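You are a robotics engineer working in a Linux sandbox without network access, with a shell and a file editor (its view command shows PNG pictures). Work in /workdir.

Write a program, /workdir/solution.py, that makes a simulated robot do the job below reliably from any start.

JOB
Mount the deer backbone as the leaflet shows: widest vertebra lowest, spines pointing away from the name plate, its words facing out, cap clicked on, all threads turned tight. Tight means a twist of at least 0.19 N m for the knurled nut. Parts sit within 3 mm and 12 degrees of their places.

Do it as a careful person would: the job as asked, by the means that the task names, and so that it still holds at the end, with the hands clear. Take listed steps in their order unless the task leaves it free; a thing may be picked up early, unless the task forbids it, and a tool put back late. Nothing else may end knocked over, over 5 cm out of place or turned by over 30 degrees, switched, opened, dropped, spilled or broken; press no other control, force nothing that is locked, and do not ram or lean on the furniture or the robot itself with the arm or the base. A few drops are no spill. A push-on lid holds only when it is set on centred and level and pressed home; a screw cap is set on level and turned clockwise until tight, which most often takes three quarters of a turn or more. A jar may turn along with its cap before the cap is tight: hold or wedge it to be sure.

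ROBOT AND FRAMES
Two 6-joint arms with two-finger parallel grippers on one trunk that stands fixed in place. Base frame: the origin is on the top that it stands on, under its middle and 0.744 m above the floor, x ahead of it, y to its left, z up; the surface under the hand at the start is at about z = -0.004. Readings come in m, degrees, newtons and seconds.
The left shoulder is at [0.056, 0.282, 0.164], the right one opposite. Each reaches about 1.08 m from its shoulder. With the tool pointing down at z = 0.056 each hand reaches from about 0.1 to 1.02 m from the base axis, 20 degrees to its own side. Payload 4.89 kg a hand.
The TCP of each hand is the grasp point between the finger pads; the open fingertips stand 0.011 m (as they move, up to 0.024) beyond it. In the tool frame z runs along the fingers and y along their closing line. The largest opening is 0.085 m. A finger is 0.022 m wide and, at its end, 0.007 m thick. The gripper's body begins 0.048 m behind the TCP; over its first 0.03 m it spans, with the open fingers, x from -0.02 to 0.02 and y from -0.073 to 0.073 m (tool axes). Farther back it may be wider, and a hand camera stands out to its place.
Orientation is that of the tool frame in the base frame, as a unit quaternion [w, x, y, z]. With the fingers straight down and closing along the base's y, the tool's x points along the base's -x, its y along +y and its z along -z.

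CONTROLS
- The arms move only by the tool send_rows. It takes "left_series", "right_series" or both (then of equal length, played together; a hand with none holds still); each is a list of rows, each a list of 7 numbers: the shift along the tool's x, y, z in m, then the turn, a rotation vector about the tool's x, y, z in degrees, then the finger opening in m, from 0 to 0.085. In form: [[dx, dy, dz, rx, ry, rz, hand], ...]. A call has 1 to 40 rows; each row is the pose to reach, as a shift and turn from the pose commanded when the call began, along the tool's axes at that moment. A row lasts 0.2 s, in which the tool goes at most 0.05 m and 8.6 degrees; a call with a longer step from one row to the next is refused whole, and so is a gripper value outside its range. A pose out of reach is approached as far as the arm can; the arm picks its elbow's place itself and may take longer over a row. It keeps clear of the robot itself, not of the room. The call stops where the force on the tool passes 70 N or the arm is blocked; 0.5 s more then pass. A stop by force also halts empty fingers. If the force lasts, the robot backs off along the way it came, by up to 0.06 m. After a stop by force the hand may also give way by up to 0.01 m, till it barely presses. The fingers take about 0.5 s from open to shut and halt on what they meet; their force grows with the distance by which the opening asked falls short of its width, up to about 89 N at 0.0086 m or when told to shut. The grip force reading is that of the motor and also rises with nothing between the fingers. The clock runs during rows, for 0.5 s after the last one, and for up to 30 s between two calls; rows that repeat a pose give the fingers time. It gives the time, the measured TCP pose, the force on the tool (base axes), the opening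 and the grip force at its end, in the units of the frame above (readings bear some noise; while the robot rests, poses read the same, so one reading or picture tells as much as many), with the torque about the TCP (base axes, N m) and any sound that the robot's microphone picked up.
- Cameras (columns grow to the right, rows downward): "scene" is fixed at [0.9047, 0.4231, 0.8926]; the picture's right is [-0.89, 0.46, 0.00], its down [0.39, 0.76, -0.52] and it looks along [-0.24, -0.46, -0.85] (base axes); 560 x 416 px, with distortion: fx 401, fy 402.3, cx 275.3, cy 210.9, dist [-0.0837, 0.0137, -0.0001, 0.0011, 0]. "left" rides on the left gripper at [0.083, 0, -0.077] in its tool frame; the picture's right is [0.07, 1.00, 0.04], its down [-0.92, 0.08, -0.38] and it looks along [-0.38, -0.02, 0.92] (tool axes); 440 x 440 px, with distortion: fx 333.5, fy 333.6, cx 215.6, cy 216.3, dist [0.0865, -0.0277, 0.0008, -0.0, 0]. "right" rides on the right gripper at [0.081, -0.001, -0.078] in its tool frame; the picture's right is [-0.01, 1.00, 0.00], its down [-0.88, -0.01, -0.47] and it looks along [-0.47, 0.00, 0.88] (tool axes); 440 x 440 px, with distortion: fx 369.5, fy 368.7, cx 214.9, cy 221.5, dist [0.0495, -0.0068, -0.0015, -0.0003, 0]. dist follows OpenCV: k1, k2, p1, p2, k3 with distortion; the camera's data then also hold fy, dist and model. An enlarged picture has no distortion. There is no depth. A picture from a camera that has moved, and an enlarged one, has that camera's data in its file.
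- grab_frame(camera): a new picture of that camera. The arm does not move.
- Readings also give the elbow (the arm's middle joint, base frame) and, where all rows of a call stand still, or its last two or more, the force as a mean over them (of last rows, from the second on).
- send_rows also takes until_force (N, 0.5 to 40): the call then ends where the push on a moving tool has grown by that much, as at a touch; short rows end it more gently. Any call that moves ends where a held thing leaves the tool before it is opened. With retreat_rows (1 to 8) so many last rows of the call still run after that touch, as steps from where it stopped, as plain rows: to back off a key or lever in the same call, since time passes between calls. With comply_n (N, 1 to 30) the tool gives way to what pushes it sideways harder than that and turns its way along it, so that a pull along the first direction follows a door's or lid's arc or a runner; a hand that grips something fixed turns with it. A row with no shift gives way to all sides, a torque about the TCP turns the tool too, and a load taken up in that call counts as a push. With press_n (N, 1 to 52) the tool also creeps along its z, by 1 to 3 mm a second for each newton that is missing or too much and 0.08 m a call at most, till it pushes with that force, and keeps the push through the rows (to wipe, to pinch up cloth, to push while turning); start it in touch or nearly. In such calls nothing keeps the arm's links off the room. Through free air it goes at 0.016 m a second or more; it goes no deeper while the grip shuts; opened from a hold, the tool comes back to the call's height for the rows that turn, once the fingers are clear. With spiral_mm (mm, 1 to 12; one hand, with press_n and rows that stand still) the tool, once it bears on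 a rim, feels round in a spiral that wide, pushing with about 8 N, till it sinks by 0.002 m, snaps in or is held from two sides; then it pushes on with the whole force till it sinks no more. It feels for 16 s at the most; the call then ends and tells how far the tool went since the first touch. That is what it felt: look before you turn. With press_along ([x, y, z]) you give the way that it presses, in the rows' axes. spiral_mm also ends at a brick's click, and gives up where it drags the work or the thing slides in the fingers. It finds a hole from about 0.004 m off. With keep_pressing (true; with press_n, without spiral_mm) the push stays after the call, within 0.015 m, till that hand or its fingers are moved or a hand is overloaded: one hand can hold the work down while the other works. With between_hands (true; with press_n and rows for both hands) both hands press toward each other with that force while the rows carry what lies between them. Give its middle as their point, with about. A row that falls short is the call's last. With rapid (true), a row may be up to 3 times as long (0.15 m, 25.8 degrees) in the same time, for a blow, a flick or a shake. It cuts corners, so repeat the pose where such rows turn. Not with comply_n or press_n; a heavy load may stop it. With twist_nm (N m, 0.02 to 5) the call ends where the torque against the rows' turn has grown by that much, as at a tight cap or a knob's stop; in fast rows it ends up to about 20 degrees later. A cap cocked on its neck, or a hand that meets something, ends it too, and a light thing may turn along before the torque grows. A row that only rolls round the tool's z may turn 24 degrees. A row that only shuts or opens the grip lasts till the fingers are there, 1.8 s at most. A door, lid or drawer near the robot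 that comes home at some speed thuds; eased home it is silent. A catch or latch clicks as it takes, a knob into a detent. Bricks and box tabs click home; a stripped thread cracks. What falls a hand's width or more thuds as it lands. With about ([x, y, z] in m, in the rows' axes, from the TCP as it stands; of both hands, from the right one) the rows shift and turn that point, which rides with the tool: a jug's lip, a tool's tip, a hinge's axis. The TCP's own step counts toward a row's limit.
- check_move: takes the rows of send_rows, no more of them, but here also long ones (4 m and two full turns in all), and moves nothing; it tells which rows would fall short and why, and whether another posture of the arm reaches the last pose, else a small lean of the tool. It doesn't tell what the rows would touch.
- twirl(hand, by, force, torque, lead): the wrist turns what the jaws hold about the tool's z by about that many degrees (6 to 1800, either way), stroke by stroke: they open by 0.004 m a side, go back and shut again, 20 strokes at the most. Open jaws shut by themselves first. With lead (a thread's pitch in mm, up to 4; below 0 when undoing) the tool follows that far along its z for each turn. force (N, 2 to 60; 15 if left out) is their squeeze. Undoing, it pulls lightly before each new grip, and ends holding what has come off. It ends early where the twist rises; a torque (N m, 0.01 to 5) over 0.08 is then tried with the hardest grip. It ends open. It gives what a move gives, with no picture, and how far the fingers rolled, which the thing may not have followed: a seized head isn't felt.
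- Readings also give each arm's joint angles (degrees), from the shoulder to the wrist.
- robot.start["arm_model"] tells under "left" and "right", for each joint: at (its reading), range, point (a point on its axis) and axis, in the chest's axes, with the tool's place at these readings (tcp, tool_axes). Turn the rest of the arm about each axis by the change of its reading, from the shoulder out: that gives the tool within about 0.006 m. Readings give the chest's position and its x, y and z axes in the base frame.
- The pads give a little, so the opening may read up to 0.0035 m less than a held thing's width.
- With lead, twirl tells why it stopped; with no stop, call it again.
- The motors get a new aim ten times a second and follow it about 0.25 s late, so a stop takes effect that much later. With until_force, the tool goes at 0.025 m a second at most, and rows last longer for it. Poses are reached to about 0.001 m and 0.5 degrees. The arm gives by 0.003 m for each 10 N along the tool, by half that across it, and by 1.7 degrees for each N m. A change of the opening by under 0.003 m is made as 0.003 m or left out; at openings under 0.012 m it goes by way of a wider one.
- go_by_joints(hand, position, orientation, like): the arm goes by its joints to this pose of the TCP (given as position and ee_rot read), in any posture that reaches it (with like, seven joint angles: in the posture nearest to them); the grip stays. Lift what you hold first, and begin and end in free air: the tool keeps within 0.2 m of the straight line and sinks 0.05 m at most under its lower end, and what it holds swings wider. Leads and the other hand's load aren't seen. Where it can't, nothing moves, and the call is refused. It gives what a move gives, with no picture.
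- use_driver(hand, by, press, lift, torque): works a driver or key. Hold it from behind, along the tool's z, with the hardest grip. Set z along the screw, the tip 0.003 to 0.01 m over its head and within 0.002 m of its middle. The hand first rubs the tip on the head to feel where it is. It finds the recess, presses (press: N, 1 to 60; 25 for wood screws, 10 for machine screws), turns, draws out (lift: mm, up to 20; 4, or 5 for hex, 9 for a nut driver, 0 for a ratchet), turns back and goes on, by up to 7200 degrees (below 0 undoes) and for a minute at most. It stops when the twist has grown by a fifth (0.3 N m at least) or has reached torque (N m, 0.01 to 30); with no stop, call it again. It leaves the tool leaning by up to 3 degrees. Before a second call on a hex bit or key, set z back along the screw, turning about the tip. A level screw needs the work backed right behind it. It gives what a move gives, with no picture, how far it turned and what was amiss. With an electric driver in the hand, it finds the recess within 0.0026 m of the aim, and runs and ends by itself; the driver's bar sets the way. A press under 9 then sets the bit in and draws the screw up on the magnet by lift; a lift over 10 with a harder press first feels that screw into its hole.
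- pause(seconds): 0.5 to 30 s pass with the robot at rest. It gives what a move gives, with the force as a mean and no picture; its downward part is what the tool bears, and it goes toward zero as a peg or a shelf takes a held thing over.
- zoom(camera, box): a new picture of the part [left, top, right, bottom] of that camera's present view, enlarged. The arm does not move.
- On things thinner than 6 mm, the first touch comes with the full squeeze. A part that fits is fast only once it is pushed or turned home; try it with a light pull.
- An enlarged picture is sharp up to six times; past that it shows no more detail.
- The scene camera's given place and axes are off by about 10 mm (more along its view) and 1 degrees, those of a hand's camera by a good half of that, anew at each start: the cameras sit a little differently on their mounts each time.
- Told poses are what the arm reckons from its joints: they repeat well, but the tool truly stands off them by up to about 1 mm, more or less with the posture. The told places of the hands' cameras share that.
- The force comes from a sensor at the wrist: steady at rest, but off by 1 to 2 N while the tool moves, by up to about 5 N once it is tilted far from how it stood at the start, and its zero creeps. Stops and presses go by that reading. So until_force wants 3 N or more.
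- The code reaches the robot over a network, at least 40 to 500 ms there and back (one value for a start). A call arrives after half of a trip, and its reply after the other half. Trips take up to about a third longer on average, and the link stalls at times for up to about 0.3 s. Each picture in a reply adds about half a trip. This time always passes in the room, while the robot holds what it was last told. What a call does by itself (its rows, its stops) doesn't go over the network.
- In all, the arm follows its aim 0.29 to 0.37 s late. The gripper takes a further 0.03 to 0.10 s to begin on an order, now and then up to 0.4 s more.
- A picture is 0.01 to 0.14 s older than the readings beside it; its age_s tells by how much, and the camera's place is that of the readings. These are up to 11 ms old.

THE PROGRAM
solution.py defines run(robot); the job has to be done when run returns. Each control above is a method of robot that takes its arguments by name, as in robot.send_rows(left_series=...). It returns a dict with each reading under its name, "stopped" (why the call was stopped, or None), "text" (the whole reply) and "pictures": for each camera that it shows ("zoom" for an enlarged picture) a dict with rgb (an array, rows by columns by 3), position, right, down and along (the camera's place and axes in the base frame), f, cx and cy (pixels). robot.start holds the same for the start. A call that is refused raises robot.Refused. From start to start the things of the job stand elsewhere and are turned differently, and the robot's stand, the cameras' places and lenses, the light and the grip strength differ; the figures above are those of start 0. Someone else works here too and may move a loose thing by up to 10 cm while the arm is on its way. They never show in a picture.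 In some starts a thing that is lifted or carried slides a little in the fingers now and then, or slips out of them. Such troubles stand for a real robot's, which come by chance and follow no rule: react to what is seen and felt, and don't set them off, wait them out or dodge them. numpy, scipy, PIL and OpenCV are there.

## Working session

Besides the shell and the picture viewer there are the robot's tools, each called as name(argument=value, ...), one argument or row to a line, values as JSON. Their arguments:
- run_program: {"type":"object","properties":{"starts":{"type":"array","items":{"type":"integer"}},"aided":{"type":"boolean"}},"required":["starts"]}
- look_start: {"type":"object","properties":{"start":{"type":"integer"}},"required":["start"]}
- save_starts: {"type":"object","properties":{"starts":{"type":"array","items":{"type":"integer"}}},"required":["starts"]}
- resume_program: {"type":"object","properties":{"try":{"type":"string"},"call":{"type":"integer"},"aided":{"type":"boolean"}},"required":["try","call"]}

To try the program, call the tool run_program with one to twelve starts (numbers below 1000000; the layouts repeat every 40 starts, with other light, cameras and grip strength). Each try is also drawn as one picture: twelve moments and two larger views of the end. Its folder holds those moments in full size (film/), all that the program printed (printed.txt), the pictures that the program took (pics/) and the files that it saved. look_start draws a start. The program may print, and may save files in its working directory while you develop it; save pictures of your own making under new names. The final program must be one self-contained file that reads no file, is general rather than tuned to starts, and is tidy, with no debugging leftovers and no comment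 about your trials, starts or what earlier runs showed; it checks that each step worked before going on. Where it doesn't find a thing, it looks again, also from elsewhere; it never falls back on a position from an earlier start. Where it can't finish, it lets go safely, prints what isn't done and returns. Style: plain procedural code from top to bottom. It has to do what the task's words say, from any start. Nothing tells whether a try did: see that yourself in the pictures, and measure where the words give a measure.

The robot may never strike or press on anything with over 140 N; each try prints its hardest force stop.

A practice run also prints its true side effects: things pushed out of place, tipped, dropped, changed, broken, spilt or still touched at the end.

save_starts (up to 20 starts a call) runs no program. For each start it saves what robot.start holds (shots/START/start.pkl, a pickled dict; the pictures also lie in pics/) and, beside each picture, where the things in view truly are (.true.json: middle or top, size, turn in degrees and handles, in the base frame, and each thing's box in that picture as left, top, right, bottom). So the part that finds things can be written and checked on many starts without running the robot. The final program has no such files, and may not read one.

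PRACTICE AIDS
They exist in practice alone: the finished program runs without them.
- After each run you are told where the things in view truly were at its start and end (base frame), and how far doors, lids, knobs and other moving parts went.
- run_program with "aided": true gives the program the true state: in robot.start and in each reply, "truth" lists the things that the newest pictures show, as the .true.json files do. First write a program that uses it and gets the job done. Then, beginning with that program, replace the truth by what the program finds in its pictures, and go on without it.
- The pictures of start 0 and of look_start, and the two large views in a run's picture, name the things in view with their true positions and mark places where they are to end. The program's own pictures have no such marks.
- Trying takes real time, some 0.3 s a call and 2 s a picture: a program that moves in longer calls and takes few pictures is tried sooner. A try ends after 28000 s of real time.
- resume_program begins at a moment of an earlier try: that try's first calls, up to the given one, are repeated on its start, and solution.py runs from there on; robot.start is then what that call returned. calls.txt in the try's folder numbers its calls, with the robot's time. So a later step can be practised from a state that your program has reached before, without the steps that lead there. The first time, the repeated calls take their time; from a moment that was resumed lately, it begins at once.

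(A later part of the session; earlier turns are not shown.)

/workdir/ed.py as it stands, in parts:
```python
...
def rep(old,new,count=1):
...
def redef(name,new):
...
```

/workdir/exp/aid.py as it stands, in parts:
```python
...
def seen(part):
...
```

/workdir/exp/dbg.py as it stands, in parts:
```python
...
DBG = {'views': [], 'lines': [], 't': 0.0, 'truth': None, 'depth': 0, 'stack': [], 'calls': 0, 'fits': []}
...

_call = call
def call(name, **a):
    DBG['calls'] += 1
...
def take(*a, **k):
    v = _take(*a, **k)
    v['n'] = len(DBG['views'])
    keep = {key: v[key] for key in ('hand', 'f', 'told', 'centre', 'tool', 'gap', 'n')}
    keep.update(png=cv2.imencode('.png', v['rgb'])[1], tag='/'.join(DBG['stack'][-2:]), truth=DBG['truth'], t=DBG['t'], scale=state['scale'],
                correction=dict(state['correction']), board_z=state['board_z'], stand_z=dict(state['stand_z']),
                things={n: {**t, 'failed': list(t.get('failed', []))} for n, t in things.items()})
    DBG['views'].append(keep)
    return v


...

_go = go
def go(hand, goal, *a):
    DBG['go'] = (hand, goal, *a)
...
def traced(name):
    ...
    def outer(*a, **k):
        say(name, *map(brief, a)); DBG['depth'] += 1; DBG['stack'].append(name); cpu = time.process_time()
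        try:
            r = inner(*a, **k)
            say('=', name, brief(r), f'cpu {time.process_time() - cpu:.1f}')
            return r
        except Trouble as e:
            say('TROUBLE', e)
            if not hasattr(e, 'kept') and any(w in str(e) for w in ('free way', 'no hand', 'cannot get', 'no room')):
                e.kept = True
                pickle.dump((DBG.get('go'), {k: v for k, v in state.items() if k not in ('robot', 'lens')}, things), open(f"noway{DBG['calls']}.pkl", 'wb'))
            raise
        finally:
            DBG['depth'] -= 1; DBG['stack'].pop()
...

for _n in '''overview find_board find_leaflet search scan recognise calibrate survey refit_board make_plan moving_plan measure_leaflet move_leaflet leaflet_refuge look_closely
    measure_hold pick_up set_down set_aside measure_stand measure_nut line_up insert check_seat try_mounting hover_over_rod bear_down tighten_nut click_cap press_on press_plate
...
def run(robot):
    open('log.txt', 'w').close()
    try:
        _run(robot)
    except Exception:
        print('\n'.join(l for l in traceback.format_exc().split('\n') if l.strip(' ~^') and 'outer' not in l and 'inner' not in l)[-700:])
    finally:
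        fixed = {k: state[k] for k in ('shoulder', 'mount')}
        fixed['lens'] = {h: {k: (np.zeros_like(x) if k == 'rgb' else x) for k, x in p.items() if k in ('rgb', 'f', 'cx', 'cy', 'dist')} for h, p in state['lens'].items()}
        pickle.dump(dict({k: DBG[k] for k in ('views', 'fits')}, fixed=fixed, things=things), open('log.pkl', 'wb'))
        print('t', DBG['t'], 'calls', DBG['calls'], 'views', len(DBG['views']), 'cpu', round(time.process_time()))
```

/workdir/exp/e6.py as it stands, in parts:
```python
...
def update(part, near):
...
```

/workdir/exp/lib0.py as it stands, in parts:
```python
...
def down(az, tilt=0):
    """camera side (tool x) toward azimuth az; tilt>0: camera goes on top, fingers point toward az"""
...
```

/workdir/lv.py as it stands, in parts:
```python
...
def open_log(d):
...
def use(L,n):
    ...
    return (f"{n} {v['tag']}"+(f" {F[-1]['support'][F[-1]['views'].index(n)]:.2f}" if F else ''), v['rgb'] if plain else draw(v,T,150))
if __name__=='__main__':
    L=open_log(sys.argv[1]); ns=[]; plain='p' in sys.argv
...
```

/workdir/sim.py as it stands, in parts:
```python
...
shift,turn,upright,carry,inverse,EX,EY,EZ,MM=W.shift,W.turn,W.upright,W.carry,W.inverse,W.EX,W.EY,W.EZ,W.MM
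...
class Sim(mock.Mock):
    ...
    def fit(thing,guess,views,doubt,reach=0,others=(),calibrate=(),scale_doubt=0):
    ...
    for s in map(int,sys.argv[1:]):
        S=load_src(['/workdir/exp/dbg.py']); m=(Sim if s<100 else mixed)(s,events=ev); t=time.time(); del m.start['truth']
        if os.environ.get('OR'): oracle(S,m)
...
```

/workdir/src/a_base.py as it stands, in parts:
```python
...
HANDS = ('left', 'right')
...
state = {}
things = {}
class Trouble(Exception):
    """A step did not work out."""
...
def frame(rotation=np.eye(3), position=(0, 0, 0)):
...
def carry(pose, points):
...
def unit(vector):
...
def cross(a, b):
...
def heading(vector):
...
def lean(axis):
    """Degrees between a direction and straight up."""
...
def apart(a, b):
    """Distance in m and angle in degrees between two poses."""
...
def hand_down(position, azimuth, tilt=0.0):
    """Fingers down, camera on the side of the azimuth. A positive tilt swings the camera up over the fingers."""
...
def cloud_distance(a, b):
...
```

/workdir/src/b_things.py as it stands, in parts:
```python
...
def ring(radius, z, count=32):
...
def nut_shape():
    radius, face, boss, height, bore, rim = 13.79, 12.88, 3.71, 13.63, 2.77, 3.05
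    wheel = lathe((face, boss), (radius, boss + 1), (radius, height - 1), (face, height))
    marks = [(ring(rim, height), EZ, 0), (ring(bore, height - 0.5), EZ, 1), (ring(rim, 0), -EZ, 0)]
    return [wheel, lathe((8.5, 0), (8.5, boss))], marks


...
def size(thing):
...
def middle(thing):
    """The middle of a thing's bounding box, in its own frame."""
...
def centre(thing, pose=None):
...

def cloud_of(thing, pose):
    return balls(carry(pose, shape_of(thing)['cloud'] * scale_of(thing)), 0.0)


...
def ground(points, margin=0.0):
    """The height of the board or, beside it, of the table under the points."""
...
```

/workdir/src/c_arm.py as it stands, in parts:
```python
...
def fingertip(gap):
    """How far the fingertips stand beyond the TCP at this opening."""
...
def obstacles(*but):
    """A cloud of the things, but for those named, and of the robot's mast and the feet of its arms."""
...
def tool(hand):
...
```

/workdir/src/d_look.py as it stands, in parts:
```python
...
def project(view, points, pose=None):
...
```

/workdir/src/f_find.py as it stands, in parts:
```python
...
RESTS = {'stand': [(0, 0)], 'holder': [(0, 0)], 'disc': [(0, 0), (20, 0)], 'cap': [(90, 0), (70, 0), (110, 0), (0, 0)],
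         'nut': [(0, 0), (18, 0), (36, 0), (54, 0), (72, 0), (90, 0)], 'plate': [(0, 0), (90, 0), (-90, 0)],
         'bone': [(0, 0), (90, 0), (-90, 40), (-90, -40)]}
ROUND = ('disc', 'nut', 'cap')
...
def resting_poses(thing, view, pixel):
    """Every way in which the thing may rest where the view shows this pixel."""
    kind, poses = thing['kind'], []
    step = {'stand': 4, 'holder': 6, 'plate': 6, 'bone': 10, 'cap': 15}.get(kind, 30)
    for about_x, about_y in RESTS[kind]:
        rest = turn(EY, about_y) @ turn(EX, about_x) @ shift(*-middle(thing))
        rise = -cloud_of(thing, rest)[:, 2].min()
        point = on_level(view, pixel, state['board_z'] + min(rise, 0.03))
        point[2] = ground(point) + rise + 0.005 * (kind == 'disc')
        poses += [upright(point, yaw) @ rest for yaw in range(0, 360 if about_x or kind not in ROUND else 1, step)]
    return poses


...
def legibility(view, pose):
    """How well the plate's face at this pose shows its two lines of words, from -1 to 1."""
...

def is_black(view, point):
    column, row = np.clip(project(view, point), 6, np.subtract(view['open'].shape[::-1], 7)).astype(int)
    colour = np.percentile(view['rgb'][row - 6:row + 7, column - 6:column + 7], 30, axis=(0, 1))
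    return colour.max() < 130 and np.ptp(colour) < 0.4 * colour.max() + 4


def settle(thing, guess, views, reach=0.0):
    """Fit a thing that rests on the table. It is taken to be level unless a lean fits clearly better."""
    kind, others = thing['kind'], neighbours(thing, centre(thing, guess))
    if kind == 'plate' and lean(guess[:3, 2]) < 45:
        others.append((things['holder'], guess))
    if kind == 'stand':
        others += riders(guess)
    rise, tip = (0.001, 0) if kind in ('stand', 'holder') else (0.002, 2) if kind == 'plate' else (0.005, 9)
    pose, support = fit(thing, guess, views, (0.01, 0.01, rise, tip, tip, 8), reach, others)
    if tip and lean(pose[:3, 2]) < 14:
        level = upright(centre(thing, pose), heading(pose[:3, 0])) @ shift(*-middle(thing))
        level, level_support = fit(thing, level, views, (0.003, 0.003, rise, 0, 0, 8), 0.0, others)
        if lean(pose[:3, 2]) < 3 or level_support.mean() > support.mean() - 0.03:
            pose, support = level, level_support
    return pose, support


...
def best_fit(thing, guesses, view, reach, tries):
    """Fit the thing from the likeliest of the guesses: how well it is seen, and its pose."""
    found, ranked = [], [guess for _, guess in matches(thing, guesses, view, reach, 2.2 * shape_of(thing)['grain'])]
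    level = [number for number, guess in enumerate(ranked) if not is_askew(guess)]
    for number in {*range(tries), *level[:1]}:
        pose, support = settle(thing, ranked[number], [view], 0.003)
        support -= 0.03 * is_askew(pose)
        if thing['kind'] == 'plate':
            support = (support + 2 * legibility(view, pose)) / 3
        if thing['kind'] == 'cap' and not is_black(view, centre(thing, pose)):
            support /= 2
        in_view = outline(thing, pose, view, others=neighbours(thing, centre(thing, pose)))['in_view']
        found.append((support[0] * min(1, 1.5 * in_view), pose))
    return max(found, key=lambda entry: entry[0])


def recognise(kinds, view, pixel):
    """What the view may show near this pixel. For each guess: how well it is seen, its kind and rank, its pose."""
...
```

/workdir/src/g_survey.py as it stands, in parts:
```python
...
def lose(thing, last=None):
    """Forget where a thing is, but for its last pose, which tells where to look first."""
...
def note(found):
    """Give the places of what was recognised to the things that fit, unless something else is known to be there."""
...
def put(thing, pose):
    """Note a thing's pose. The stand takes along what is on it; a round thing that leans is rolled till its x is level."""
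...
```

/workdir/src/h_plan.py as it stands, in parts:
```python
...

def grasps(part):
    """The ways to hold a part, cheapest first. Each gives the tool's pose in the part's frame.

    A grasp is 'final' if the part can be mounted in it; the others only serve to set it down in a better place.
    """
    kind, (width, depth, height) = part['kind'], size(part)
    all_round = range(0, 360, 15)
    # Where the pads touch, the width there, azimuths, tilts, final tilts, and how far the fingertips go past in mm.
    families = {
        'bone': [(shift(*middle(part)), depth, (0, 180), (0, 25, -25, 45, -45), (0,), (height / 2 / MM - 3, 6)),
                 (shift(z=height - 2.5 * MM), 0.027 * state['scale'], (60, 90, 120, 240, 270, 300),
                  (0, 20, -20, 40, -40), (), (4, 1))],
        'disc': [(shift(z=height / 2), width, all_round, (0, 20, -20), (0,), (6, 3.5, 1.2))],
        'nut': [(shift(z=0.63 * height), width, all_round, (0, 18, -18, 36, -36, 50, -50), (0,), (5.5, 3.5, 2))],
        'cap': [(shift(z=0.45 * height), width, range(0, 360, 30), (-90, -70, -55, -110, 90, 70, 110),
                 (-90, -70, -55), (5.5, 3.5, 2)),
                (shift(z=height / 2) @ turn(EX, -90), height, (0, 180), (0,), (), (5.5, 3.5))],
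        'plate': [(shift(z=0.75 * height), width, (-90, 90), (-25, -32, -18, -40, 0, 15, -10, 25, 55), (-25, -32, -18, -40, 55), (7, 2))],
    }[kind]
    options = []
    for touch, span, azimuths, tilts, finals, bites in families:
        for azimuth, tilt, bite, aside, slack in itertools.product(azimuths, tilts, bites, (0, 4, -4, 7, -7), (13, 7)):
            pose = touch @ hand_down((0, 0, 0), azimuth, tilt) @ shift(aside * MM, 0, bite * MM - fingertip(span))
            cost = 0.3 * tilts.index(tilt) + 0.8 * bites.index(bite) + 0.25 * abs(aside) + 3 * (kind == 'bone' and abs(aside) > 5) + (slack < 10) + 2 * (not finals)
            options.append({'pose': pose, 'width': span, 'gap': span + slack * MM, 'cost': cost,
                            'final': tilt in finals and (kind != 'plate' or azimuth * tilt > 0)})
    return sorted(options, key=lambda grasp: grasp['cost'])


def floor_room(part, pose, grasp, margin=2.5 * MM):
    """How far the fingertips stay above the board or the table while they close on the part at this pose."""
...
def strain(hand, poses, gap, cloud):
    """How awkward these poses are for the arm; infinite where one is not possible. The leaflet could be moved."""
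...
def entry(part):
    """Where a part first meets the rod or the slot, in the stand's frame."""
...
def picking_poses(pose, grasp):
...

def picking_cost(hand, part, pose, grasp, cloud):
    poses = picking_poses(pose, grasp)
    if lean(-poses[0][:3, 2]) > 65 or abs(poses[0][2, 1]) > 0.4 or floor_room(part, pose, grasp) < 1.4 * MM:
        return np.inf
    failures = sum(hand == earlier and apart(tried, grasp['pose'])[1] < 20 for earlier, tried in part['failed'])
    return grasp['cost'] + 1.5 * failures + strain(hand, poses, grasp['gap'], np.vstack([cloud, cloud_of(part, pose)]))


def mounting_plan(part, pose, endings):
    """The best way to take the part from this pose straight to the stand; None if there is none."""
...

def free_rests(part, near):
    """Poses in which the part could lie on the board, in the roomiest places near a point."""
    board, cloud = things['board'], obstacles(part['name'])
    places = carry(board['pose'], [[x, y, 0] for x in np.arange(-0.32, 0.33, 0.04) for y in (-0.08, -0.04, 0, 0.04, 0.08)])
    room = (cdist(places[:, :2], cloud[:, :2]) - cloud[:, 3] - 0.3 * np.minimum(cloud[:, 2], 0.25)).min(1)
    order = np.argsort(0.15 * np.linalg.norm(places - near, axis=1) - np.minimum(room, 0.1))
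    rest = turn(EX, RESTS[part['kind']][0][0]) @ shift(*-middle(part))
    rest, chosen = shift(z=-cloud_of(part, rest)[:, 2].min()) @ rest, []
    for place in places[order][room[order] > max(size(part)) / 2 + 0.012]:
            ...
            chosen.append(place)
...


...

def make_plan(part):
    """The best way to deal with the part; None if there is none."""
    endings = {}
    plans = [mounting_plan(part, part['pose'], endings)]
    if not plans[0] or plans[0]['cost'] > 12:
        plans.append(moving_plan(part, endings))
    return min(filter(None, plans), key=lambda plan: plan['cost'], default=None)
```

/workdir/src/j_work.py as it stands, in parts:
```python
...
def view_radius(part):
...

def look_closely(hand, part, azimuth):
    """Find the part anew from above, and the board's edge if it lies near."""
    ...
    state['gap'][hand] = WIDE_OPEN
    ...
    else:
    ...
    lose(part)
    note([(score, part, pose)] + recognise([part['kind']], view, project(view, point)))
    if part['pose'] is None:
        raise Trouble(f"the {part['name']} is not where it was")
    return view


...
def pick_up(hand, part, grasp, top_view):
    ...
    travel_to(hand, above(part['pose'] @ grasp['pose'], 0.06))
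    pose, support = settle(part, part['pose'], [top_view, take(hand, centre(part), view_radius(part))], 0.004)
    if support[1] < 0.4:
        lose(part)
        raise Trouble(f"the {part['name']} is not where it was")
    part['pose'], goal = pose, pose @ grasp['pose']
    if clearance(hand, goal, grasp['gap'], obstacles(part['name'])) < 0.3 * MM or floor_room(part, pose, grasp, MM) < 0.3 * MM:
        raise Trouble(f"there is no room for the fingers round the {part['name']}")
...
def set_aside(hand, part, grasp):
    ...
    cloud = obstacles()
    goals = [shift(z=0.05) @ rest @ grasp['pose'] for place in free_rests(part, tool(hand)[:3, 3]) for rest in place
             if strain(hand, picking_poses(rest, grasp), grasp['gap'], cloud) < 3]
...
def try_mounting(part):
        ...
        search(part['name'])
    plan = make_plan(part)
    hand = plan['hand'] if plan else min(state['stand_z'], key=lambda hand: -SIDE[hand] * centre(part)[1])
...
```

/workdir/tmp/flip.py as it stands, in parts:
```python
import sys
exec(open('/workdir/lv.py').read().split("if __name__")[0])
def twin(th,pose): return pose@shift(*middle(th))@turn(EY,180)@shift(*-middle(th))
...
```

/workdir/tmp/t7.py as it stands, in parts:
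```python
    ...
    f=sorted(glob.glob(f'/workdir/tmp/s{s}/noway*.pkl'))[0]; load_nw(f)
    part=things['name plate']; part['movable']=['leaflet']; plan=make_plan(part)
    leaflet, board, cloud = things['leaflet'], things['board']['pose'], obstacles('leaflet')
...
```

```bash
cd /workdir && cat > tmp/p1.py <<'E'
from ed import *
rep("""(ring(bore, height - 0.5), EZ, 1), (ring(rim, 0), -EZ, 0)]""", """(ring(bore, height - 0.5), EZ, 1), (ring(bore + 1, 0), -EZ, 0), (ring(bore, 1), -EZ, 1)]""")
rep('''def cloud_of(thing, pose):''', '''def turned_over(thing, pose, axis=EY):
    """The pose after half a turn about one of the thing's axes, which leaves its outline much the same."""
    return pose @ shift(*middle(thing)) @ turn(axis, 180) @ shift(*-middle(thing))


def cloud_of(thing, pose):''')
rep("""(54, 0), (72, 0), (90, 0)], 'plate'""", """(54, 0), (72, 0), (90, 0), (180, 0)], 'plate'""")
rep("""360 if about_x or kind not in ROUND else 1""", """360 if about_x % 180 or kind not in ROUND else 1""")
rep('''def is_black(view, point):''', '''def read_plate(plate, view, pose, support):
    """Which way round the plate is, by its words, and how well it is seen. If it lies and shows none, it is face down."""
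    twins = [pose] + [turned_over(plate, pose, axis) for axis in (EX, EY, EZ)]
    clearness, readable = max(((legibility(view, twin), twin) for twin in twins), key=lambda entry: entry[0])
    if clearness < 0.3 and abs(pose[2, 1]) > 0.9:
        return max(twins, key=lambda twin: twin[2, 1]), 0.85 * support
    return readable, (support + 2 * clearness) / 3


def is_black(view, point):''')
rep("""            support = (support + 2 * legibility(view, pose)) / 3
""", """            pose, support = read_plate(thing, view, pose, support)
""")
rep("""    if tip and lean(pose[:3, 2]) < 14:
        level = upright(centre(thing, pose), heading(pose[:3, 0])) @ shift(*-middle(thing))
        level, level_support = fit(thing, level, views, (0.003, 0.003, rise, 0, 0, 8), 0.0, others)
        if lean(pose[:3, 2]) < 3 or level_support.mean() > support.mean() - 0.03:
            pose, support = level, level_support
    return pose, support
""", """    up, point = max(np.vstack([pose[:3, :3].T, -pose[:3, :3].T]), key=lambda axis: axis[2]), centre(thing, pose)
    if tip and lean(up) < 14:
        level = shift(*point) @ turn(unit(cross(up, EZ)), lean(up)) @ shift(*-point) @ pose
        level, level_support = fit(thing, level, views, (0.003, 0.003, rise, 0, 0, 8), 0.0, others)
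        if lean(up) < 3 or level_support.mean() > support.mean() - 0.03:
            pose, support = level, level_support
    return pose, support


def either_way_up(part, pose, views):
    \"\"\"Fit a part as it is thought to lie, or turned over if that fits clearly better.\"\"\"
    fits = [settle(part, pose, views, 0.004)]
    if part['kind'] in ('bone', 'nut'):
        fits.append(settle(part, turned_over(part, fits[0][0]), views, 0.004))
    return fits[-1] if fits[-1][1].mean() > fits[0][1].mean() + 0.025 else fits[0]
""")
rep("""    note([(score, part, pose)] + recognise([part['kind']], view, project(view, point)))
    if part['pose'] is None:
        raise Trouble(f"the {part['name']} is not where it was")
    return view""", """    note([(score + 0.02, part, pose)] + recognise([part['kind']], view, project(view, point)))
    if part['pose'] is None:
        raise Trouble(f"the {part['name']} is not where it was")
    put(part, either_way_up(part, part['pose'], [view])[0])
    return view""")
rep("""    pose, support = settle(part, part['pose'], [top_view, take(hand, centre(part), view_radius(part))], 0.004)
    if support[1] < 0.4:
        lose(part)
        raise Trouble(f"the {part['name']} is not where it was")
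""", """    pose, support = either_way_up(part, part['pose'], [top_view, take(hand, centre(part), view_radius(part))])
    if support[1] < 0.4:
        lose(part)
        raise Trouble(f"the {part['name']} is not where it was")
    if apart(pose, part['pose'])[1] > 90:
        put(part, pose)
        raise Trouble(f"the {part['name']} lies the other way up")
""")
rep(""" or floor_room(part, pose, grasp, MM) < 0.3 * MM:""", """ or floor_room(part, pose, grasp, MM) < 0.1 * MM:""")
rep("""                  (0, 20, -20, 40, -40), (), (4, 1))],""", """                  (0, 20, -20, 40, -40), (), (4, 1)),
                 (shift(*middle(part)) @ shift(y=depth / 2 - 4 * MM), 4.4 * MM, (90, 270), (56, -124, 62, -118, 48, -132), (), (3,))],""")
rep("""(0, 18, -18, 36, -36, 50, -50), (0,), (5.5, 3.5, 2))],""", """(0, 18, -18, 36, -36, 50, 56), (0,), (5.5, 3.5, 2)),
                (shift(z=0.45 * height), width, all_round, (-124, -128), (), (3.5, 2, 0))],""")
rep("""        'plate': [(shift(z=0.75 * height), width, (-90, 90), (-25, -32, -18, -40, 0, 15, -10, 25, 55), (-25, -32, -18, -40, 55), (7, 2))],""",
"""        'plate': [(shift(z=0.75 * height), width, (-90, 90), (-25, -32, -18, -40, 0, 15, -10, 25, 55),
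                   (-25, -32, -18, -40, 55), (7, 2, -1.5, -3.2, -4.5))],""")
redef('picking_cost', '''def suits(part, pose, grasp):
    """Whether the hand is above the part and off the ground. On a plate that lies flat, the pads must all but touch it."""
    hand = pose @ grasp['pose']
    least, most = (0.2 * MM, 1.2 * MM) if part['kind'] == 'plate' and abs(pose[2, 1]) > 0.998 else (1.4 * MM, 1)
    return lean(-hand[:3, 2]) <= 65 and abs(hand[2, 1]) <= 0.4 and least < floor_room(part, pose, grasp) < most


def picking_cost(hand, part, pose, grasp, cloud):
    if not suits(part, pose, grasp):
        return np.inf
    failures = sum(hand == earlier and apart(tried, grasp['pose'])[1] < 20 for earlier, tried in part['failed'])
    cloud = np.vstack([cloud, cloud_of(part, pose)])
    return grasp['cost'] + 1.5 * failures + strain(hand, picking_poses(pose, grasp), grasp['gap'], cloud)
''')
rep('''def free_rests(part, near):
    """Poses in which the part could lie on the board, in the roomiest places near a point."""''', '''def free_rests(part, near, tip):
    """Poses in which the part could rest on the board, tipped so far about its x, in the roomiest places near a point."""''')
rep("""    rest = turn(EX, RESTS[part['kind']][0][0]) @ shift(*-middle(part))""", """    rest = turn(EX, tip) @ shift(*-middle(part))""")
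rep("""free_rests(part, tool(hand)[:3, 3]) for rest""", """free_rests(part, tool(hand)[:3, 3], TIPS[part['kind']][0]) for rest""")
redef('moving_plan', '''def spun(part, rest, grasp):
    """A round part's rest, turned about its own axis so that the hand is on top if it lies on its side."""
    return rest @ turn(EZ, 90 - heading(-grasp['pose'][:3, 2])) if part['kind'] in ROUND else rest


def picks(part, pose, rest, cloud, count):
    """The first few ways to take the part at this pose that also serve to bring it to this rest: cost, hand and grasp."""
    found = ((picking_cost(hand, part, pose, grasp, cloud), hand, grasp) for grasp in grasps(part)
             if suits(part, pose, grasp) and suits(part, spun(part, rest, grasp), grasp) for hand in HANDS)
    return sorted(itertools.islice((pick for pick in found if pick[0] < 30), count), key=lambda pick: pick[0])


def moving_plan(part, tip, onward_cost):
    """A way to set the part down, tipped so far, where it can be taken better; None if there is none."""
    cloud, places = obstacles(part['name'], *part['movable']), free_rests(part, centre(part), tip)
    ways = picks(part, part['pose'], places[0][0], cloud, 40) if places else []
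    for rests in places if ways else []:
        best = None
        for rest in rests:
            onward = onward_cost(rest)
            for cost, hand, grasp in ways:
                limit, goal = best['cost'] if best else 60, spun(part, rest, grasp)
                cost += 4 + onward
                cost += picking_cost(hand, part, goal, grasp, cloud) - grasp['cost'] if cost < limit else 0
                if cost < limit:
                    best = {'cost': cost, 'hand': hand, 'grasp': grasp, 'rest': goal,
                            'poses': picking_poses(part['pose'], grasp) + picking_poses(goal, grasp)}
        if best:
            return best
    return None
''')
redef('make_plan', '''def make_plan(part):
    """The best way to deal with the part; None if there is none. A part that lies upside down is righted in two steps."""
    endings, cloud, (right, halfway) = {}, obstacles(part['name'], *part['movable']), TIPS[part['kind']]

    def mounting_cost(rest):
        return (mounting_plan(part, rest, endings) or {'cost': np.inf})['cost']

    def righting_cost(rest):
        righted = shift(z=0.1) @ rest @ turn(EX, right - halfway)
        return min((pick[0] for pick in picks(part, rest, righted, cloud, 6)), default=np.inf)

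    if part['kind'] == 'plate' and part['pose'][2, 1] > 0.9:
        return moving_plan(part, halfway, righting_cost)
    plans = [mounting_plan(part, part['pose'], endings)]
    if not plans[0] or plans[0]['cost'] > 12:
        plans.append(moving_plan(part, right, mounting_cost))
    return min(filter(None, plans), key=lambda plan: plan['cost'], default=None) or moving_plan(part, halfway, righting_cost)
''')
rep('''def grasps(part):''', '''# How far about its x each kind is tipped when it is set down: the right way, and halfway there from upside down.
TIPS = {'bone': (0, 90), 'disc': (0, 0), 'nut': (0, 90), 'cap': (90, 90), 'plate': (0, -9)}


def grasps(part):''')
E
python tmp/p1.py 2>&1 | tail -3 || true; cat ed.py; grep -n -A3 "^def unit" src/a_base.py; cat tmp/t5.py | head -30; sed -n 1,60p sim.py
```

```text
import glob
def rep(old,new,count=1):
    hits=[f for f in sorted(glob.glob('/workdir/src/*.py')) if old in open(f).read()]
    n=sum(open(f).read().count(old) for f in hits)
    assert n==count or (count==0 and n>0),(n,old)
    for f in hits:
        s=open(f).read(); open(f,'w').write(s.replace(old,new))
def redef(name,new):
    import re
    for f in sorted(glob.glob('/workdir/src/*.py')):
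        s=open(f).read(); m=re.search(r'^def '+name+r'\(.*?(?=\n\n\n|\n?\Z)',s,re.S|re.M)
        if m:
            new=new.strip('\n'); open(f,'w').write(s[:m.start()]+new+s[m.end()+(0 if new else 3):]); return
    raise KeyError(name)
51:def unit(vector):
52-    return vector / np.maximum(np.linalg.norm(vector, axis=-1, keepdims=True), 1e-12)
53-
54-
exec(open('/workdir/tmp/nw.py').read())
import glob
for s in sys.argv[1:]:
    f=sorted(glob.glob(f'/workdir/tmp/s{s}/noway*.pkl'))[-1]; load_nw(f)
    part=[things[n] for n in PARTS if not things[n]['mounted']][0]; S=things['stand']['pose']
    print(s,part['name'],br(part['pose']),'axis',heading(part['pose'][:3,2]).round(),'stand',br(S),'rel',(carry(inverse(S),centre(part))*1000).round(),'leaflet',br(things['leaflet']['pose']))
    why(part)
    cloud=obstacles(part['name'],'leaflet')
    print('  endings',collections.Counter((h,round(lean(-g['pose'][:3,2]))) for g in grasps(part) if g['final'] and g['cost']<1.3+1.2*(part['kind']=='plate') for h in HANDS if min(strain(h,mounting_poses(part,g['pose'],sp),g['gap'],cloud) for sp in range(0,360 if part['kind']=='cap' else 1,20))<99))
"""Offline stand-in: renders the nominal shapes, with crude grasping. Catches logic errors only."""
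import sys,glob,time,pickle,os,types
import numpy as np, cv2
import mock
from scipy.spatial import ConvexHull
def load_src(extra=()):
    m=types.ModuleType('sol')
    for f in sorted(glob.glob('/workdir/src/*.py'))+list(extra): exec(compile(open(f).read(),f,'exec'),m.__dict__)
    return m
W=load_src()
shift,turn,upright,carry,inverse,EX,EY,EZ,MM=W.shift,W.turn,W.upright,W.carry,W.inverse,W.EX,W.EY,W.EZ,W.MM
KIND={'slate':'stand','loin ':'bone','cork ':'disc','name ':'plate','knurl':'nut','acorn':'cap'}
COL=dict(stand=(70,72,85),bone=(215,205,175),disc=(160,110,70),nut=(170,140,50),cap=(35,35,38),plate=(150,110,40),holder=(120,80,50),pedestal=(90,70,50),leaflet=(250,250,245),board=(60,95,80))
HULLS={}
def hulls(t):
    key=(t['kind'],t['rank'] if t['kind']=='bone' else None)
    if key not in HULLS:
        s,m=W.KINDS[t['kind']][0](*([t['rank']] if t['kind']=='bone' else []))
        HULLS[key]=([ConvexHull(x*MM) for x in s],m)
    return HULLS[key]
class Sim(mock.Mock):
    def __init__(self,s,seed=0,events=()):
        super().__init__(s); self.rng=rng=np.random.default_rng(s+100*seed); T=self.truth; self.events=list(events)
        st=[t for t in T if 'slate' in t['name']][0]; W.state.update(scale=st['size'][2]/0.2513,board_z=st['foot_top_z'][0]); z=W.state['board_z']
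        self.w=w=[]
        for t in T:
            k=KIND.get(t['name'][:5])
            if not k: continue
            th=dict(kind=k,name=k,rank=int(round((126.3-1000*t['size'][0]/W.state['scale'])/14.6)),on=False); c=np.array(t['centre'])
            if k=='stand': th['pose']=upright([c[0],c[1],z],t['yaw'])
            elif k=='cap': th['pose']=upright(c,t['yaw'])@turn(EX,-90)@shift(*-W.middle(th))
            else: th['pose']=upright(c,t['yaw'])@shift(*-W.middle(th))
            w.append(th)
            if k=='disc': w.append(dict(kind='pedestal',pose=th['pose'].copy()))
            if k=='plate': w.append(dict(kind='holder',pose=upright([c[0],c[1],z],t['yaw'])))
        b=[t for t in T if 'board' in t['name']]; l=[t for t in T if 'leaflet' in t['name']]
        if l: L=upright([*l[0]['centre'][:2],z-0.009],l[0]['yaw'])@shift(y=-0.0965)
        if b: B=upright([*b[0]['centre'][:2],z],b[0]['yaw'])
        if not b and not l:
            P=np.array([t['pose'][:2,3] for t in w],np.float32); (x,y),(a,c),yaw=cv2.minAreaRect(P); yaw=(yaw if a>c else yaw+90)%180; B=upright([x,y,z],yaw)
        if not l: L=B@shift(-0.02,0.205,-0.009)
        elif not b: B=L@shift(0.03,-0.2,0.009)
        if s==0: L=upright([0.224,-0.165,z-0.009],105)@shift(y=-0.0965)
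        if os.path.exists(f'/workdir/tmp/bl{s}.pkl'):
            B,L=pickle.load(open(f'/workdir/tmp/bl{s}.pkl','rb')); B[2,3]=z; L[2,3]=z-0.009
        w+=[dict(kind='board',pose=B),dict(kind='leaflet',pose=L)]
        self.by={t['kind']:t for t in w}; self.home=L.copy()
        self.err={h:shift(*rng.normal(0,0.004,3))@turn(rng.normal(0,0.45,3),1) for h in self.T}
        self.held={h:None for h in self.T}; self.stack=30.5*MM*W.state['scale']; self.turned=0; self.clicked=False; self.heard=None; self.F={h:0 for h in self.T}; self.Q={h:0 for h in self.T}
        self.log=[]
    def reply(self,stopped=None):
        r=super().reply(); r['stopped']=stopped
        for h in self.T: r[h+'_wrist_force']=[0,0,self.F[h]]; r[h+'_ft_torque']=[0,0,self.Q[h]]
        if self.heard: r['heard']=self.heard; self.heard=None
        return r
    def send_rows(self,left_series=None,right_series=None,**kw):
        h='left' if left_series else 'right'; rows=left_series or right_series; g0=self.gap[h]; T0=self.T[h].copy(); stopped=None; k=W.state['scale']
        super().send_rows(left_series,right_series); g=self.gap[h]; T=self.T[h]; stand=self.by['stand']['pose']
        if 'until_force' in kw: self.t+=max(0,np.linalg.norm(T[:3,3]-T0[:3,3])/0.025-0.2*len(rows))
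        self.log.append((h,[T0@shift(*r[:3])@turn(r[3:6],1) for r in rows],g,self.held[h] and self.held[h][0]))
```

```bash
cd /workdir && cat > tmp/p2.py <<'E'
from ed import *
rep("""    if part['kind'] == 'plate' and part['pose'][2, 1] > 0.9:
""", """    if part['pose'][2, 1] > 0.9 if part['kind'] == 'plate' else lean(part['pose'][:3, 2]) > 130:
""")
rep(""" or moving_plan(part, halfway, righting_cost)""", "")
E
PYTHONPATH=. python tmp/p2.py; grep -c turned_over src/*.py | tr '\n' ' '; cat tmp/nw.py | head -30; cat res.py
```

```text
src/a_base.py:0 src/b_things.py:1 src/c_arm.py:0 src/d_look.py:0 src/e_fit.py:0 src/f_find.py:2 src/g_survey.py:0 src/h_plan.py:0 src/i_leaflet.py:0 src/j_work.py:0 exec(open('/workdir/tmp/why.py').read())
def load_nw(f):
    G,st,th=pickle.load(open(f,'rb')); state.update(st); things.clear(); things.update(th); return G
def blame(hand,pose,load=None,gap=0.06):
    if arm_links(hand,pose) is None: return 'REACH'
    o=OTHER[hand]; C={t['name']:cloud_of(t,t['pose']) for t in placed()}; C['other']=arm_cloud(o,tool(o)); C['fixed']=obstacles(*things)
    r,n=min((clearance(hand,pose,gap,c,load),n) for n,c in C.items()); return f'{n}:{r*1000:.0f}'
def trace(hand,stations,load=None):
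    return ' '.join(k for k,_ in itertools.groupby(blame(hand,p,load) for a,b in itertools.pairwise(stations) for p in [a]+(between(hand,a,b,0.04,15) or [])))
def br(x): return f'<{x[0,3]*1000:.0f} {x[1,3]*1000:.0f} {x[2,3]*1000:.0f} y{heading(x[:3,0]):.0f} l{lean(x[:3,2]):.0f}>'
# res.py RUN_START CALL [extra.py] : build a dbg solution that goes on from that call with the logged state
import sys,pickle,base64,re,os,zlib,numpy as np
run,s=sys.argv[1].split('_'); c=int(sys.argv[2]); d=f'/workdir/runs/{run}_start{s}'
L=pickle.load(open(d+'/log.pkl','rb'))
t=max(float(l.split()[0]) for l in open(d+'/log.txt') if re.match(r'\s*[\d.]+ c\d+',l) and int(re.match(r'\s*[\d.]+ c(\d+)',l).group(1))<=c)
later=[v for v in L['views'] if v['t']>t]
v=later[0] if later else L['views'][-1]
if 'fixed' in L: fixed=L['fixed']
else:
    exec(open('/workdir/dev.py').read()); wake_up(mock.Mock(int(s)))
    fixed={k:state[k] for k in ('shoulder','mount')}; fixed['lens']={h:{k:(np.zeros_like(x) if k=='rgb' else x) for k,x in p.items() if k in ('rgb','f','cx','cy','dist')} for h,p in state['lens'].items()}
blob=dict(things=v['things'],state=dict(fixed,**{k:v[k] for k in ('scale','correction','board_z','stand_z')}))
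print({n:(t['mounted'],t.get('tight'),t['pose'] is not None) for n,t in v['things'].items()})
open('/workdir/exp/_resume.py','w').write(f'''

import base64, pickle, zlib
def wake_up(robot):
    blob = pickle.loads(zlib.decompress(base64.b64decode({base64.b64encode(zlib.compress(pickle.dumps(blob)))!r})))
    state.clear(); things.clear(); things.update(blob['things']); state.update(blob['state'])
    state.update(robot=robot, load=dict.fromkeys(HANDS), read={{k: v for k, v in robot.pause(seconds=0.5).items() if k.startswith(HANDS)}})
    state['aim'] = {{hand: tool(hand) for hand in HANDS}}
    state['gap'] = {{hand: min(WIDE_OPEN, opening(hand)) for hand in HANDS}}
def survey(): pass
'''+(open(sys.argv[3]).read() if len(sys.argv)>3 else ''))
os.system('/workdir/build.sh dbg exp/_resume.py')
```

```bash
cd /workdir && cat > tmp/pl2.py <<'E'
import sys
exec(open('/workdir/lv.py').read().split("if __name__")[0])
def br(x): return f'<{x[0,3]*1000:.0f} {x[1,3]*1000:.0f} y{heading(x[:3,0]):.0f} l{lean(x[:3,2]):.0f}>'
def at(L,name):
    n=max(v['n'] for v in L['views'] if v['things'][name]['pose'] is not None and not v['things'][name]['mounted'] and 'look_closely' in v['tag'] and v['things']['stand']['pose'] is not None)
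    use(L,n); state.update({k:L['fixed'][k] for k in ('shoulder','mount','lens')}); state['load']=dict.fromkeys(HANDS)
if __name__=='__main__':
  rng=np.random.default_rng(1)
  for d in sys.argv[1:]:
    L=open_log(d)
    for name,rests in (('nut',[(180,0),(90,0),(54,0)]),('vertebra 2',[(180,0),(90,4),(-90,45)]),('vertebra 6',[(180,0),(90,10),(-90,65)]),('name plate',[(90,0),(-90,0)]),('cork disc 2',[(0,0)]),('cap',[(0,0)])):
        for ax,ay in rests:
            out=[]; t0=time.process_time()
            for k in range(5):
                at(L,name); part=things[name]; cloud=obstacles(name)
                while True:
                    p=carry(things['board']['pose'],[rng.uniform(-.3,.3),rng.uniform(-.13,.13),0])
                    rest=turn(EZ,rng.uniform(0,360))@turn(EY,ay)@turn(EX,ax)@shift(*-middle(part)); rest=shift(*p)@shift(z=-cloud_of(part,rest)[:,2].min())@rest
                    if cloud_distance(cloud_of(part,rest),cloud)>0.006 and np.linalg.norm((p-things['stand']['pose'][:3,3])[:2])>0.075: break
                put(part,rest); pl=make_plan(part)
                out.append('NONE' if pl is None else f"{pl['hand'][0]}{pl['cost']:.0f}{'r%d'%lean(pl['rest'][:3,2]) if 'rest' in pl else 'M'}/t{lean(-pl['grasp']['pose'][:3,2]):.0f}/w{pl['grasp']['width']*1000:.0f}")
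            print(d,name,(ax,ay),*out,f'cpu {time.process_time()-t0:.0f}',flush=True)
E
OMP_NUM_THREADS=1 timeout 560 python tmp/pl2.py 020_84
```

```text
020_84 nut (180, 0) l11r90/t124/w27 r11r90/t124/w27 r12r90/t124/w27 r12r90/t128/w27 r11r90/t124/w27 cpu 32
020_84 nut (90, 0) r9r0/t56/w27 l9r0/t56/w27 r9r0/t56/w27 NONE r8r0/t56/w27 cpu 29
020_84 nut (54, 0) r5r0/t18/w27 r7r0/t36/w27 NONE r4M/t0/w27 l4M/t0/w27 cpu 19
020_84 vertebra 2 (180, 0) r13r90/t132/w4 NONE l13r90/t132/w4 NONE NONE cpu 2
020_84 vertebra 2 (90, 4) r12r0/t40/w26 r7r0/t56/w4 l7r0/t56/w4 r7r0/t56/w4 r12r0/t40/w26 cpu 5
020_84 vertebra 2 (-90, 45) r9r0/t40/w26 l9r0/t40/w26 l10r0/t40/w26 NONE r10r0/t40/w26 cpu 4
020_84 vertebra 6 (180, 0) r13r90/t124/w4 l13r90/t124/w4 NONE l16r90/t132/w4 NONE cpu 4
020_84 vertebra 6 (90, 10) l9r0/t62/w4 NONE r10r0/t56/w4 l7r0/t56/w4 r7r0/t56/w4 cpu 5
020_84 vertebra 6 (-90, 65) NONE NONE NONE NONE NONE cpu 0
020_84 name plate (90, 0) l12r8/t55/w57 r10r8/t32/w57 l13r8/t32/w57 NONE NONE cpu 4
020_84 name plate (-90, 0) l10M/t55/w57 r9M/t55/w57 l10M/t32/w57 l8M/t32/w57 r9M/t55/w57 cpu 1
020_84 cork disc 2 (0, 0) r2M/t0/w24 l2M/t0/w24 l2M/t0/w24 l2M/t0/w24 r2M/t0/w24 cpu 3
020_84 cap (0, 0) NONE NONE NONE NONE NONE cpu 4
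```

```bash
cd /workdir && cat > tmp/p3.py <<'E'
from ed import *
rep("(0, 25, -25, 45, -45), (0,), (height", "(0, 25, -25, 45, -45, 180), (0,), (height")
rep("(56, -124, 62, -118, 48, -132), (), (3,))", "(56, -124, 62, -118, 48, -132, 90, -90), (), (3,))")
rep("(0, 18, -18, 36, -36, 50, 56), (0,)", "(0, 18, -18, 36, -36, 50, 56, 90), (0,)")
rep("(-124, -128), (), (3.5, 2, 0))", "(-124, -128, 180), (), (3.5, 2))")
rep("(-90, -70, -55, -110, 90, 70, 110),", "(-90, -70, -55, -110, 90, 70, 110, 57),")
rep("(-25, -32, -18, -40, 0, 15, -10, 25, 55),", "(-25, -32, -18, -40, 0, 15, -10, 25, 55, 90),")
rep("(7, 2, -1.5, -3.2, -4.5)", "(7, 1, -1.5, -3.2, -4.5)")
rep('''def free_rests(part, near, tip):
    """Poses in which the part could rest on the board, tipped so far about its x, in the roomiest places near a point."""''', '''def free_rests(part, near, attitude):
    """Poses in which the part could rest on the board in this attitude, in the roomiest places near a point."""''')
rep("""    rest = turn(EX, tip) @ shift(*-middle(part))""", """    rest = attitude @ shift(*-middle(part))""")
rep("""TIPS[part['kind']][0]) for rest""", """ATTITUDES[part['kind']][0]) for rest""")
rep('''# How far about its x each kind is tipped when it is set down: the right way, and halfway there from upside down.
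TIPS = {'bone': (0, 90), 'disc': (0, 0), 'nut': (0, 90), 'cap': (90, 90), 'plate': (0, -9)}
''', '''# How each kind is set down: the right way, and halfway there from upside down. From halfway, the plate sinks on its back.
ATTITUDES = {kind: [turn(EX, tip) for tip in tips]
             for kind, tips in {'bone': (0, 90), 'disc': (0, 0), 'nut': (0, 90), 'cap': (90, 90), 'plate': (0, -9)}.items()}
''')
rep('''def moving_plan(part, tip, onward_cost):
    """A way to set the part down, tipped so far, where it can be taken better; None if there is none."""
    cloud, places = obstacles(part['name'], *part['movable']), free_rests(part, centre(part), tip)''', '''def moving_plan(part, attitude, onward_cost):
    """A way to set the part down in this attitude where it can be taken better; None if there is none."""
    cloud, places = obstacles(part['name'], *part['movable']), free_rests(part, centre(part), attitude)''')
redef('make_plan', '''def make_plan(part):
    """The best way to deal with the part; None if there is none.

    A part that lies upside down is righted in two steps. It may first have to be turned to face another way.
    """
    pose, endings, (right, halfway) = part['pose'], {}, ATTITUDES[part['kind']]

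    def mounting_cost(rest):
        return (mounting_plan(part, rest, endings) or {'cost': np.inf})['cost']

    def tipping_cost(attitude, rest):
        ways = picks(part, rest, shift(z=0.2) @ attitude, obstacles(part['name'], *part['movable']), 4)
        return ways[0][0] if ways else np.inf

    if pose[2, 1] > 0.9 if part['kind'] == 'plate' else lean(pose[:3, 2]) > 130:
        attitude, plans = halfway, [moving_plan(part, halfway, functools.partial(tipping_cost, right))]
    else:
        attitude, plans = right, [mounting_plan(part, pose, endings)]
        if not plans[0] or plans[0]['cost'] > 12:
            plans.append(moving_plan(part, right, mounting_cost))
    return (min(filter(None, plans), key=lambda plan: plan['cost'], default=None)
            or moving_plan(part, frame(pose[:3, :3]), functools.partial(tipping_cost, attitude)))
''')
E
PYTHONPATH=. python tmp/p3.py; grep -n -B1 -A3 "^def frame" src/a_base.py; grep -n -A32 "^def grasps" src/h_plan.py
```

```text
28-
29:def frame(rotation=np.eye(3), position=(0, 0, 0)):
30-    pose = np.eye(4)
31-    pose[:3, :3], pose[:3, 3] = rotation, position
32-    return pose
8:def grasps(part):
9-    """The ways to hold a part, cheapest first. Each gives the tool's pose in the part's frame.
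10-
11-    A grasp is 'final' if the part can be mounted in it; the others only serve to set it down in a better place.
12-    """
13-    kind, (width, depth, height) = part['kind'], size(part)
14-    all_round = range(0, 360, 15)
15-    # Where the pads touch, the width there, azimuths, tilts, final tilts, and how far the fingertips go past in mm.
16-    families = {
17-        'bone': [(shift(*middle(part)), depth, (0, 180), (0, 25, -25, 45, -45, 180), (0,), (height / 2 / MM - 3, 6)),
18-                 (shift(z=height - 2.5 * MM), 0.027 * state['scale'], (60, 90, 120, 240, 270, 300),
19-                  (0, 20, -20, 40, -40), (), (4, 1)),
20-                 (shift(*middle(part)) @ shift(y=depth / 2 - 4 * MM), 4.4 * MM, (90, 270), (56, -124, 62, -118, 48, -132, 90, -90), (), (3,))],
21-        'disc': [(shift(z=height / 2), width, all_round, (0, 20, -20), (0,), (6, 3.5, 1.2))],
22-        'nut': [(shift(z=0.63 * height), width, all_round, (0, 18, -18, 36, -36, 50, 56, 90), (0,), (5.5, 3.5, 2)),
23-                (shift(z=0.45 * height), width, all_round, (-124, -128, 180), (), (3.5, 2))],
24-        'cap': [(shift(z=0.45 * height), width, range(0, 360, 30), (-90, -70, -55, -110, 90, 70, 110, 57),
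25-                 (-90, -70, -55), (5.5, 3.5, 2)),
26-                (shift(z=height / 2) @ turn(EX, -90), height, (0, 180), (0,), (), (5.5, 3.5))],
27-        'plate': [(shift(z=0.75 * height), width, (-90, 90), (-25, -32, -18, -40, 0, 15, -10, 25, 55, 90),
28-                   (-25, -32, -18, -40, 55), (7, 1, -1.5, -3.2, -4.5))],
29-    }[kind]
30-    options = []
31-    for touch, span, azimuths, tilts, finals, bites in families:
32-        for azimuth, tilt, bite, aside, slack in itertools.product(azimuths, tilts, bites, (0, 4, -4, 7, -7), (13, 7)):
33-            pose = touch @ hand_down((0, 0, 0), azimuth, tilt) @ shift(aside * MM, 0, bite * MM - fingertip(span))
34-            cost = 0.3 * tilts.index(tilt) + 0.8 * bites.index(bite) + 0.25 * abs(aside) + 3 * (kind == 'bone' and abs(aside) > 5) + (slack < 10) + 2 * (not finals)
35-            options.append({'pose': pose, 'width': span, 'gap': span + slack * MM, 'cost': cost,
36-                            'final': tilt in finals and (kind != 'plate' or azimuth * tilt > 0)})
37-    return sorted(options, key=lambda grasp: grasp['cost'])
38-
39-
40-def floor_room(part, pose, grasp, margin=2.5 * MM):
```

```bash
cd /workdir && cat > tmp/p4.py <<'E'
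from ed import *
redef('grasps','''def grasp_families(part):
    """For each: where the pads touch, the width there, azimuths, tilts, final tilts, and how far the tips go past in mm."""
    (width, depth, height), mid, all_round = size(part), shift(*middle(part)), range(0, 360, 15)
    return {
        'bone': [(mid, depth, (0, 180), (0, 25, -25, 45, -45, 180), (0,), (height / 2 / MM - 3, 6)),
                 (shift(z=height - 2.5 * MM), 0.027 * state['scale'], (60, 90, 120, 240, 270, 300), (0, 20, -20, 40, -40), (), (4, 1)),
                 (mid @ shift(y=depth / 2 - 4 * MM), 4.4 * MM, (90, 270), (56, -124, 62, -118, 48, -132, 90, -90), (), (3,))],
        'disc': [(mid, width, all_round, (0, 20, -20), (0,), (6, 3.5, 1.2))],
        'nut': [(shift(z=0.63 * height), width, all_round, (0, 18, -18, 36, -36, 50, 56, 90), (0,), (5.5, 3.5, 2)),
                (shift(z=0.45 * height), width, all_round, (-124, -128, 180), (), (3.5, 2))],
        'cap': [(shift(z=0.45 * height), width, all_round[::2], (-90, -70, -55, -110, 90, 70, 110, 57), (-90, -70, -55), (5.5, 3.5, 2)),
                (mid @ turn(EX, -90), height, (0, 180), (0,), (), (5.5, 3.5))],
        'plate': [(shift(z=0.75 * height), width, (-90, 90), (-25, -32, -18, -40, 0, 15, -10, 25, 55, 90),
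                   (-25, -32, -18, -40, 55), (7, 1, -1.5, -3.2, -4.5))],
    }[part['kind']]


def grasps(part):
    """The ways to hold a part, cheapest first. Each gives the tool's pose in the part's frame.

    A grasp is 'final' if the part can be mounted in it; the others only serve to set it down in a better way.
    """
    if 'grasps' not in part:
        kind, options = part['kind'], []
        for touch, span, azimuths, tilts, finals, bites in grasp_families(part):
            for azimuth, tilt, bite, aside, slack in itertools.product(azimuths, tilts, bites, (0, 4, -4, 7, -7), (13, 7)):
                pose = touch @ hand_down((0, 0, 0), azimuth, tilt) @ shift(aside * MM, 0, bite * MM - fingertip(span))
                cost = (0.3 * tilts.index(tilt) + 0.8 * bites.index(bite) + 0.25 * abs(aside)
                        + 3 * (kind == 'bone' and abs(aside) > 5) + (slack < 10) + 2 * (not finals))
                options.append({'pose': pose, 'width': span, 'gap': span + slack * MM, 'cost': cost,
                                'final': tilt in finals and (kind != 'plate' or azimuth * tilt > 0)})
        part['grasps'] = sorted(options, key=lambda grasp: grasp['cost'])
    return part['grasps']
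''')
s=open('exp/dbg.py').read()
s=s.replace("""things={n: {**t, 'failed': list(t.get('failed', []))} for n, t in things.items()})""","""things=lean_things())""")
s=s.replace("""_call = call
""","""def lean_things():
    return {n: {**{k: v for k, v in t.items() if k != 'grasps'}, 'failed': list(t.get('failed', []))} for n, t in things.items()}


_call = call
""").replace("fixed=fixed, things=things)","fixed=fixed, things=lean_things())").replace("""('robot', 'lens')}, things)""","""('robot', 'lens')}, lean_things())""")
s=s.replace("""_go = go
""","""_search = search
def search(*names):
    if DBG.get(names, 0) >= 2: raise Trouble('given up')
    try:
        return _search(*names)
    except Trouble as e:
        DBG[names] = DBG.get(names, 0) + ('not found' in str(e))
        raise


_go = go
""")
open('exp/dbg.py','w').write(s)
E
PYTHONPATH=. python tmp/p4.py; (OMP_NUM_THREADS=1 timeout 560 python tmp/pl2.py 020_84 > tmp/o1.txt 2>&1 &  OMP_NUM_THREADS=1 timeout 560 python tmp/pl2.py 020_49 > tmp/o2.txt 2>&1; wait); cat tmp/o1.txt tmp/o2.txt
```

```text
020_84 nut (180, 0) l11r90/t124/w27 r11r90/t124/w27 l14r90/t124/w27 r14r90/t124/w27 r11r90/t124/w27 cpu 15
020_84 nut (90, 0) r9r0/t56/w27 l9r0/t56/w27 r9r0/t56/w27 r8r90/t90/w27 r8r0/t56/w27 cpu 19
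020_84 nut (54, 0) r5r0/t18/w27 r7r0/t36/w27 l7r54/t90/w27 r4M/t0/w27 l4M/t0/w27 cpu 15
020_84 vertebra 2 (180, 0) r13r90/t132/w4 r12r179/t180/w54 l13r90/t132/w4 r11r180/t180/w54 l11r180/t180/w54 cpu 4
020_84 vertebra 2 (90, 4) r12r0/t40/w26 r7r0/t56/w4 l7r0/t56/w4 r7r0/t56/w4 r12r0/t40/w26 cpu 3
020_84 vertebra 2 (-90, 45) r9r0/t40/w26 l9r0/t40/w26 l10r0/t40/w26 NONE r10r0/t40/w26 cpu 2
020_84 vertebra 6 (180, 0) r13r90/t124/w4 l13r90/t124/w4 r10r180/t180/w58 l16r90/t132/w4 r9r180/t180/w58 cpu 5
020_84 vertebra 6 (90, 10) l9r0/t62/w4 l10r90/t118/w4 r10r0/t56/w4 l7r0/t56/w4 r7r0/t56/w4 cpu 4
020_84 vertebra 6 (-90, 65) NONE NONE NONE NONE NONE cpu 0
020_84 name plate (90, 0) l12r8/t55/w57 r10r8/t32/w57 l13r8/t32/w57 r13r90/t90/w57 NONE cpu 3
020_84 name plate (-90, 0) l10M/t55/w57 r9M/t55/w57 l10M/t32/w57 l8M/t32/w57 r9M/t55/w57 cpu 1
020_84 cork disc 2 (0, 0) r2M/t0/w24 l2M/t0/w24 l2M/t0/w24 l2M/t0/w24 r2M/t0/w24 cpu 3
020_84 cap (0, 0) r12r0/t57/w14 r12r0/t57/w14 l12r0/t57/w14 r12r0/t57/w14 NONE cpu 23
020_49 nut (180, 0) l10r90/t124/w28 r10r90/t124/w28 l10r90/t124/w28 r11r90/t124/w28 r10r90/t124/w28 cpu 12
020_49 nut (90, 0) r9r0/t56/w28 l9r0/t56/w28 r9r0/t56/w28 l9r0/t56/w28 l8r90/t124/w28 cpu 19
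020_49 nut (54, 0) l3M/t0/w28 r4M/t0/w28 r8r0/t50/w28 r9r54/t90/w28 r4M/t0/w28 cpu 15
020_49 vertebra 2 (180, 0) l12r90/t124/w4 l10r90/t124/w4 r11r179/t180/w56 r11r90/t124/w4 l10r180/t180/w56 cpu 4
020_49 vertebra 2 (90, 4) l10r0/t62/w4 r6r0/t56/w4 r7r0/t56/w4 l6r0/t56/w4 r9r0/t48/w4 cpu 3
020_49 vertebra 2 (-90, 45) r13r0/t40/w27 l12r0/t40/w27 r12r0/t40/w27 l9r0/t40/w27 l10r0/t40/w27 cpu 3
020_49 vertebra 6 (180, 0) r13r90/t124/w4 l9r180/t180/w60 r13r90/t124/w4 r10r90/t124/w4 l13r90/t124/w4 cpu 4
020_49 vertebra 6 (90, 10) r10r0/t40/w27 r6r0/t56/w4 l10r0/t40/w27 l6r0/t56/w4 r6r0/t56/w4 cpu 4
020_49 vertebra 6 (-90, 65) NONE NONE NONE NONE NONE cpu 0
020_49 name plate (90, 0) r12r8/t55/w59 l11r8/t32/w59 r11r8/t55/w59 r15r8/t32/w59 r12r8/t55/w59 cpu 3
020_49 name plate (-90, 0) l9M/t40/w59 r9M/t40/w59 NONE l8M/t40/w59 l8M/t40/w59 cpu 1
020_49 cork disc 2 (0, 0) r2M/t0/w25 l2M/t0/w25 r2M/t0/w25 r2M/t0/w25 r2M/t0/w25 cpu 3
020_49 cap (0, 0) l12r0/t57/w15 l12r0/t57/w15 r12r0/t57/w15 l12r0/t57/w15 r12r0/t57/w15 cpu 29
```

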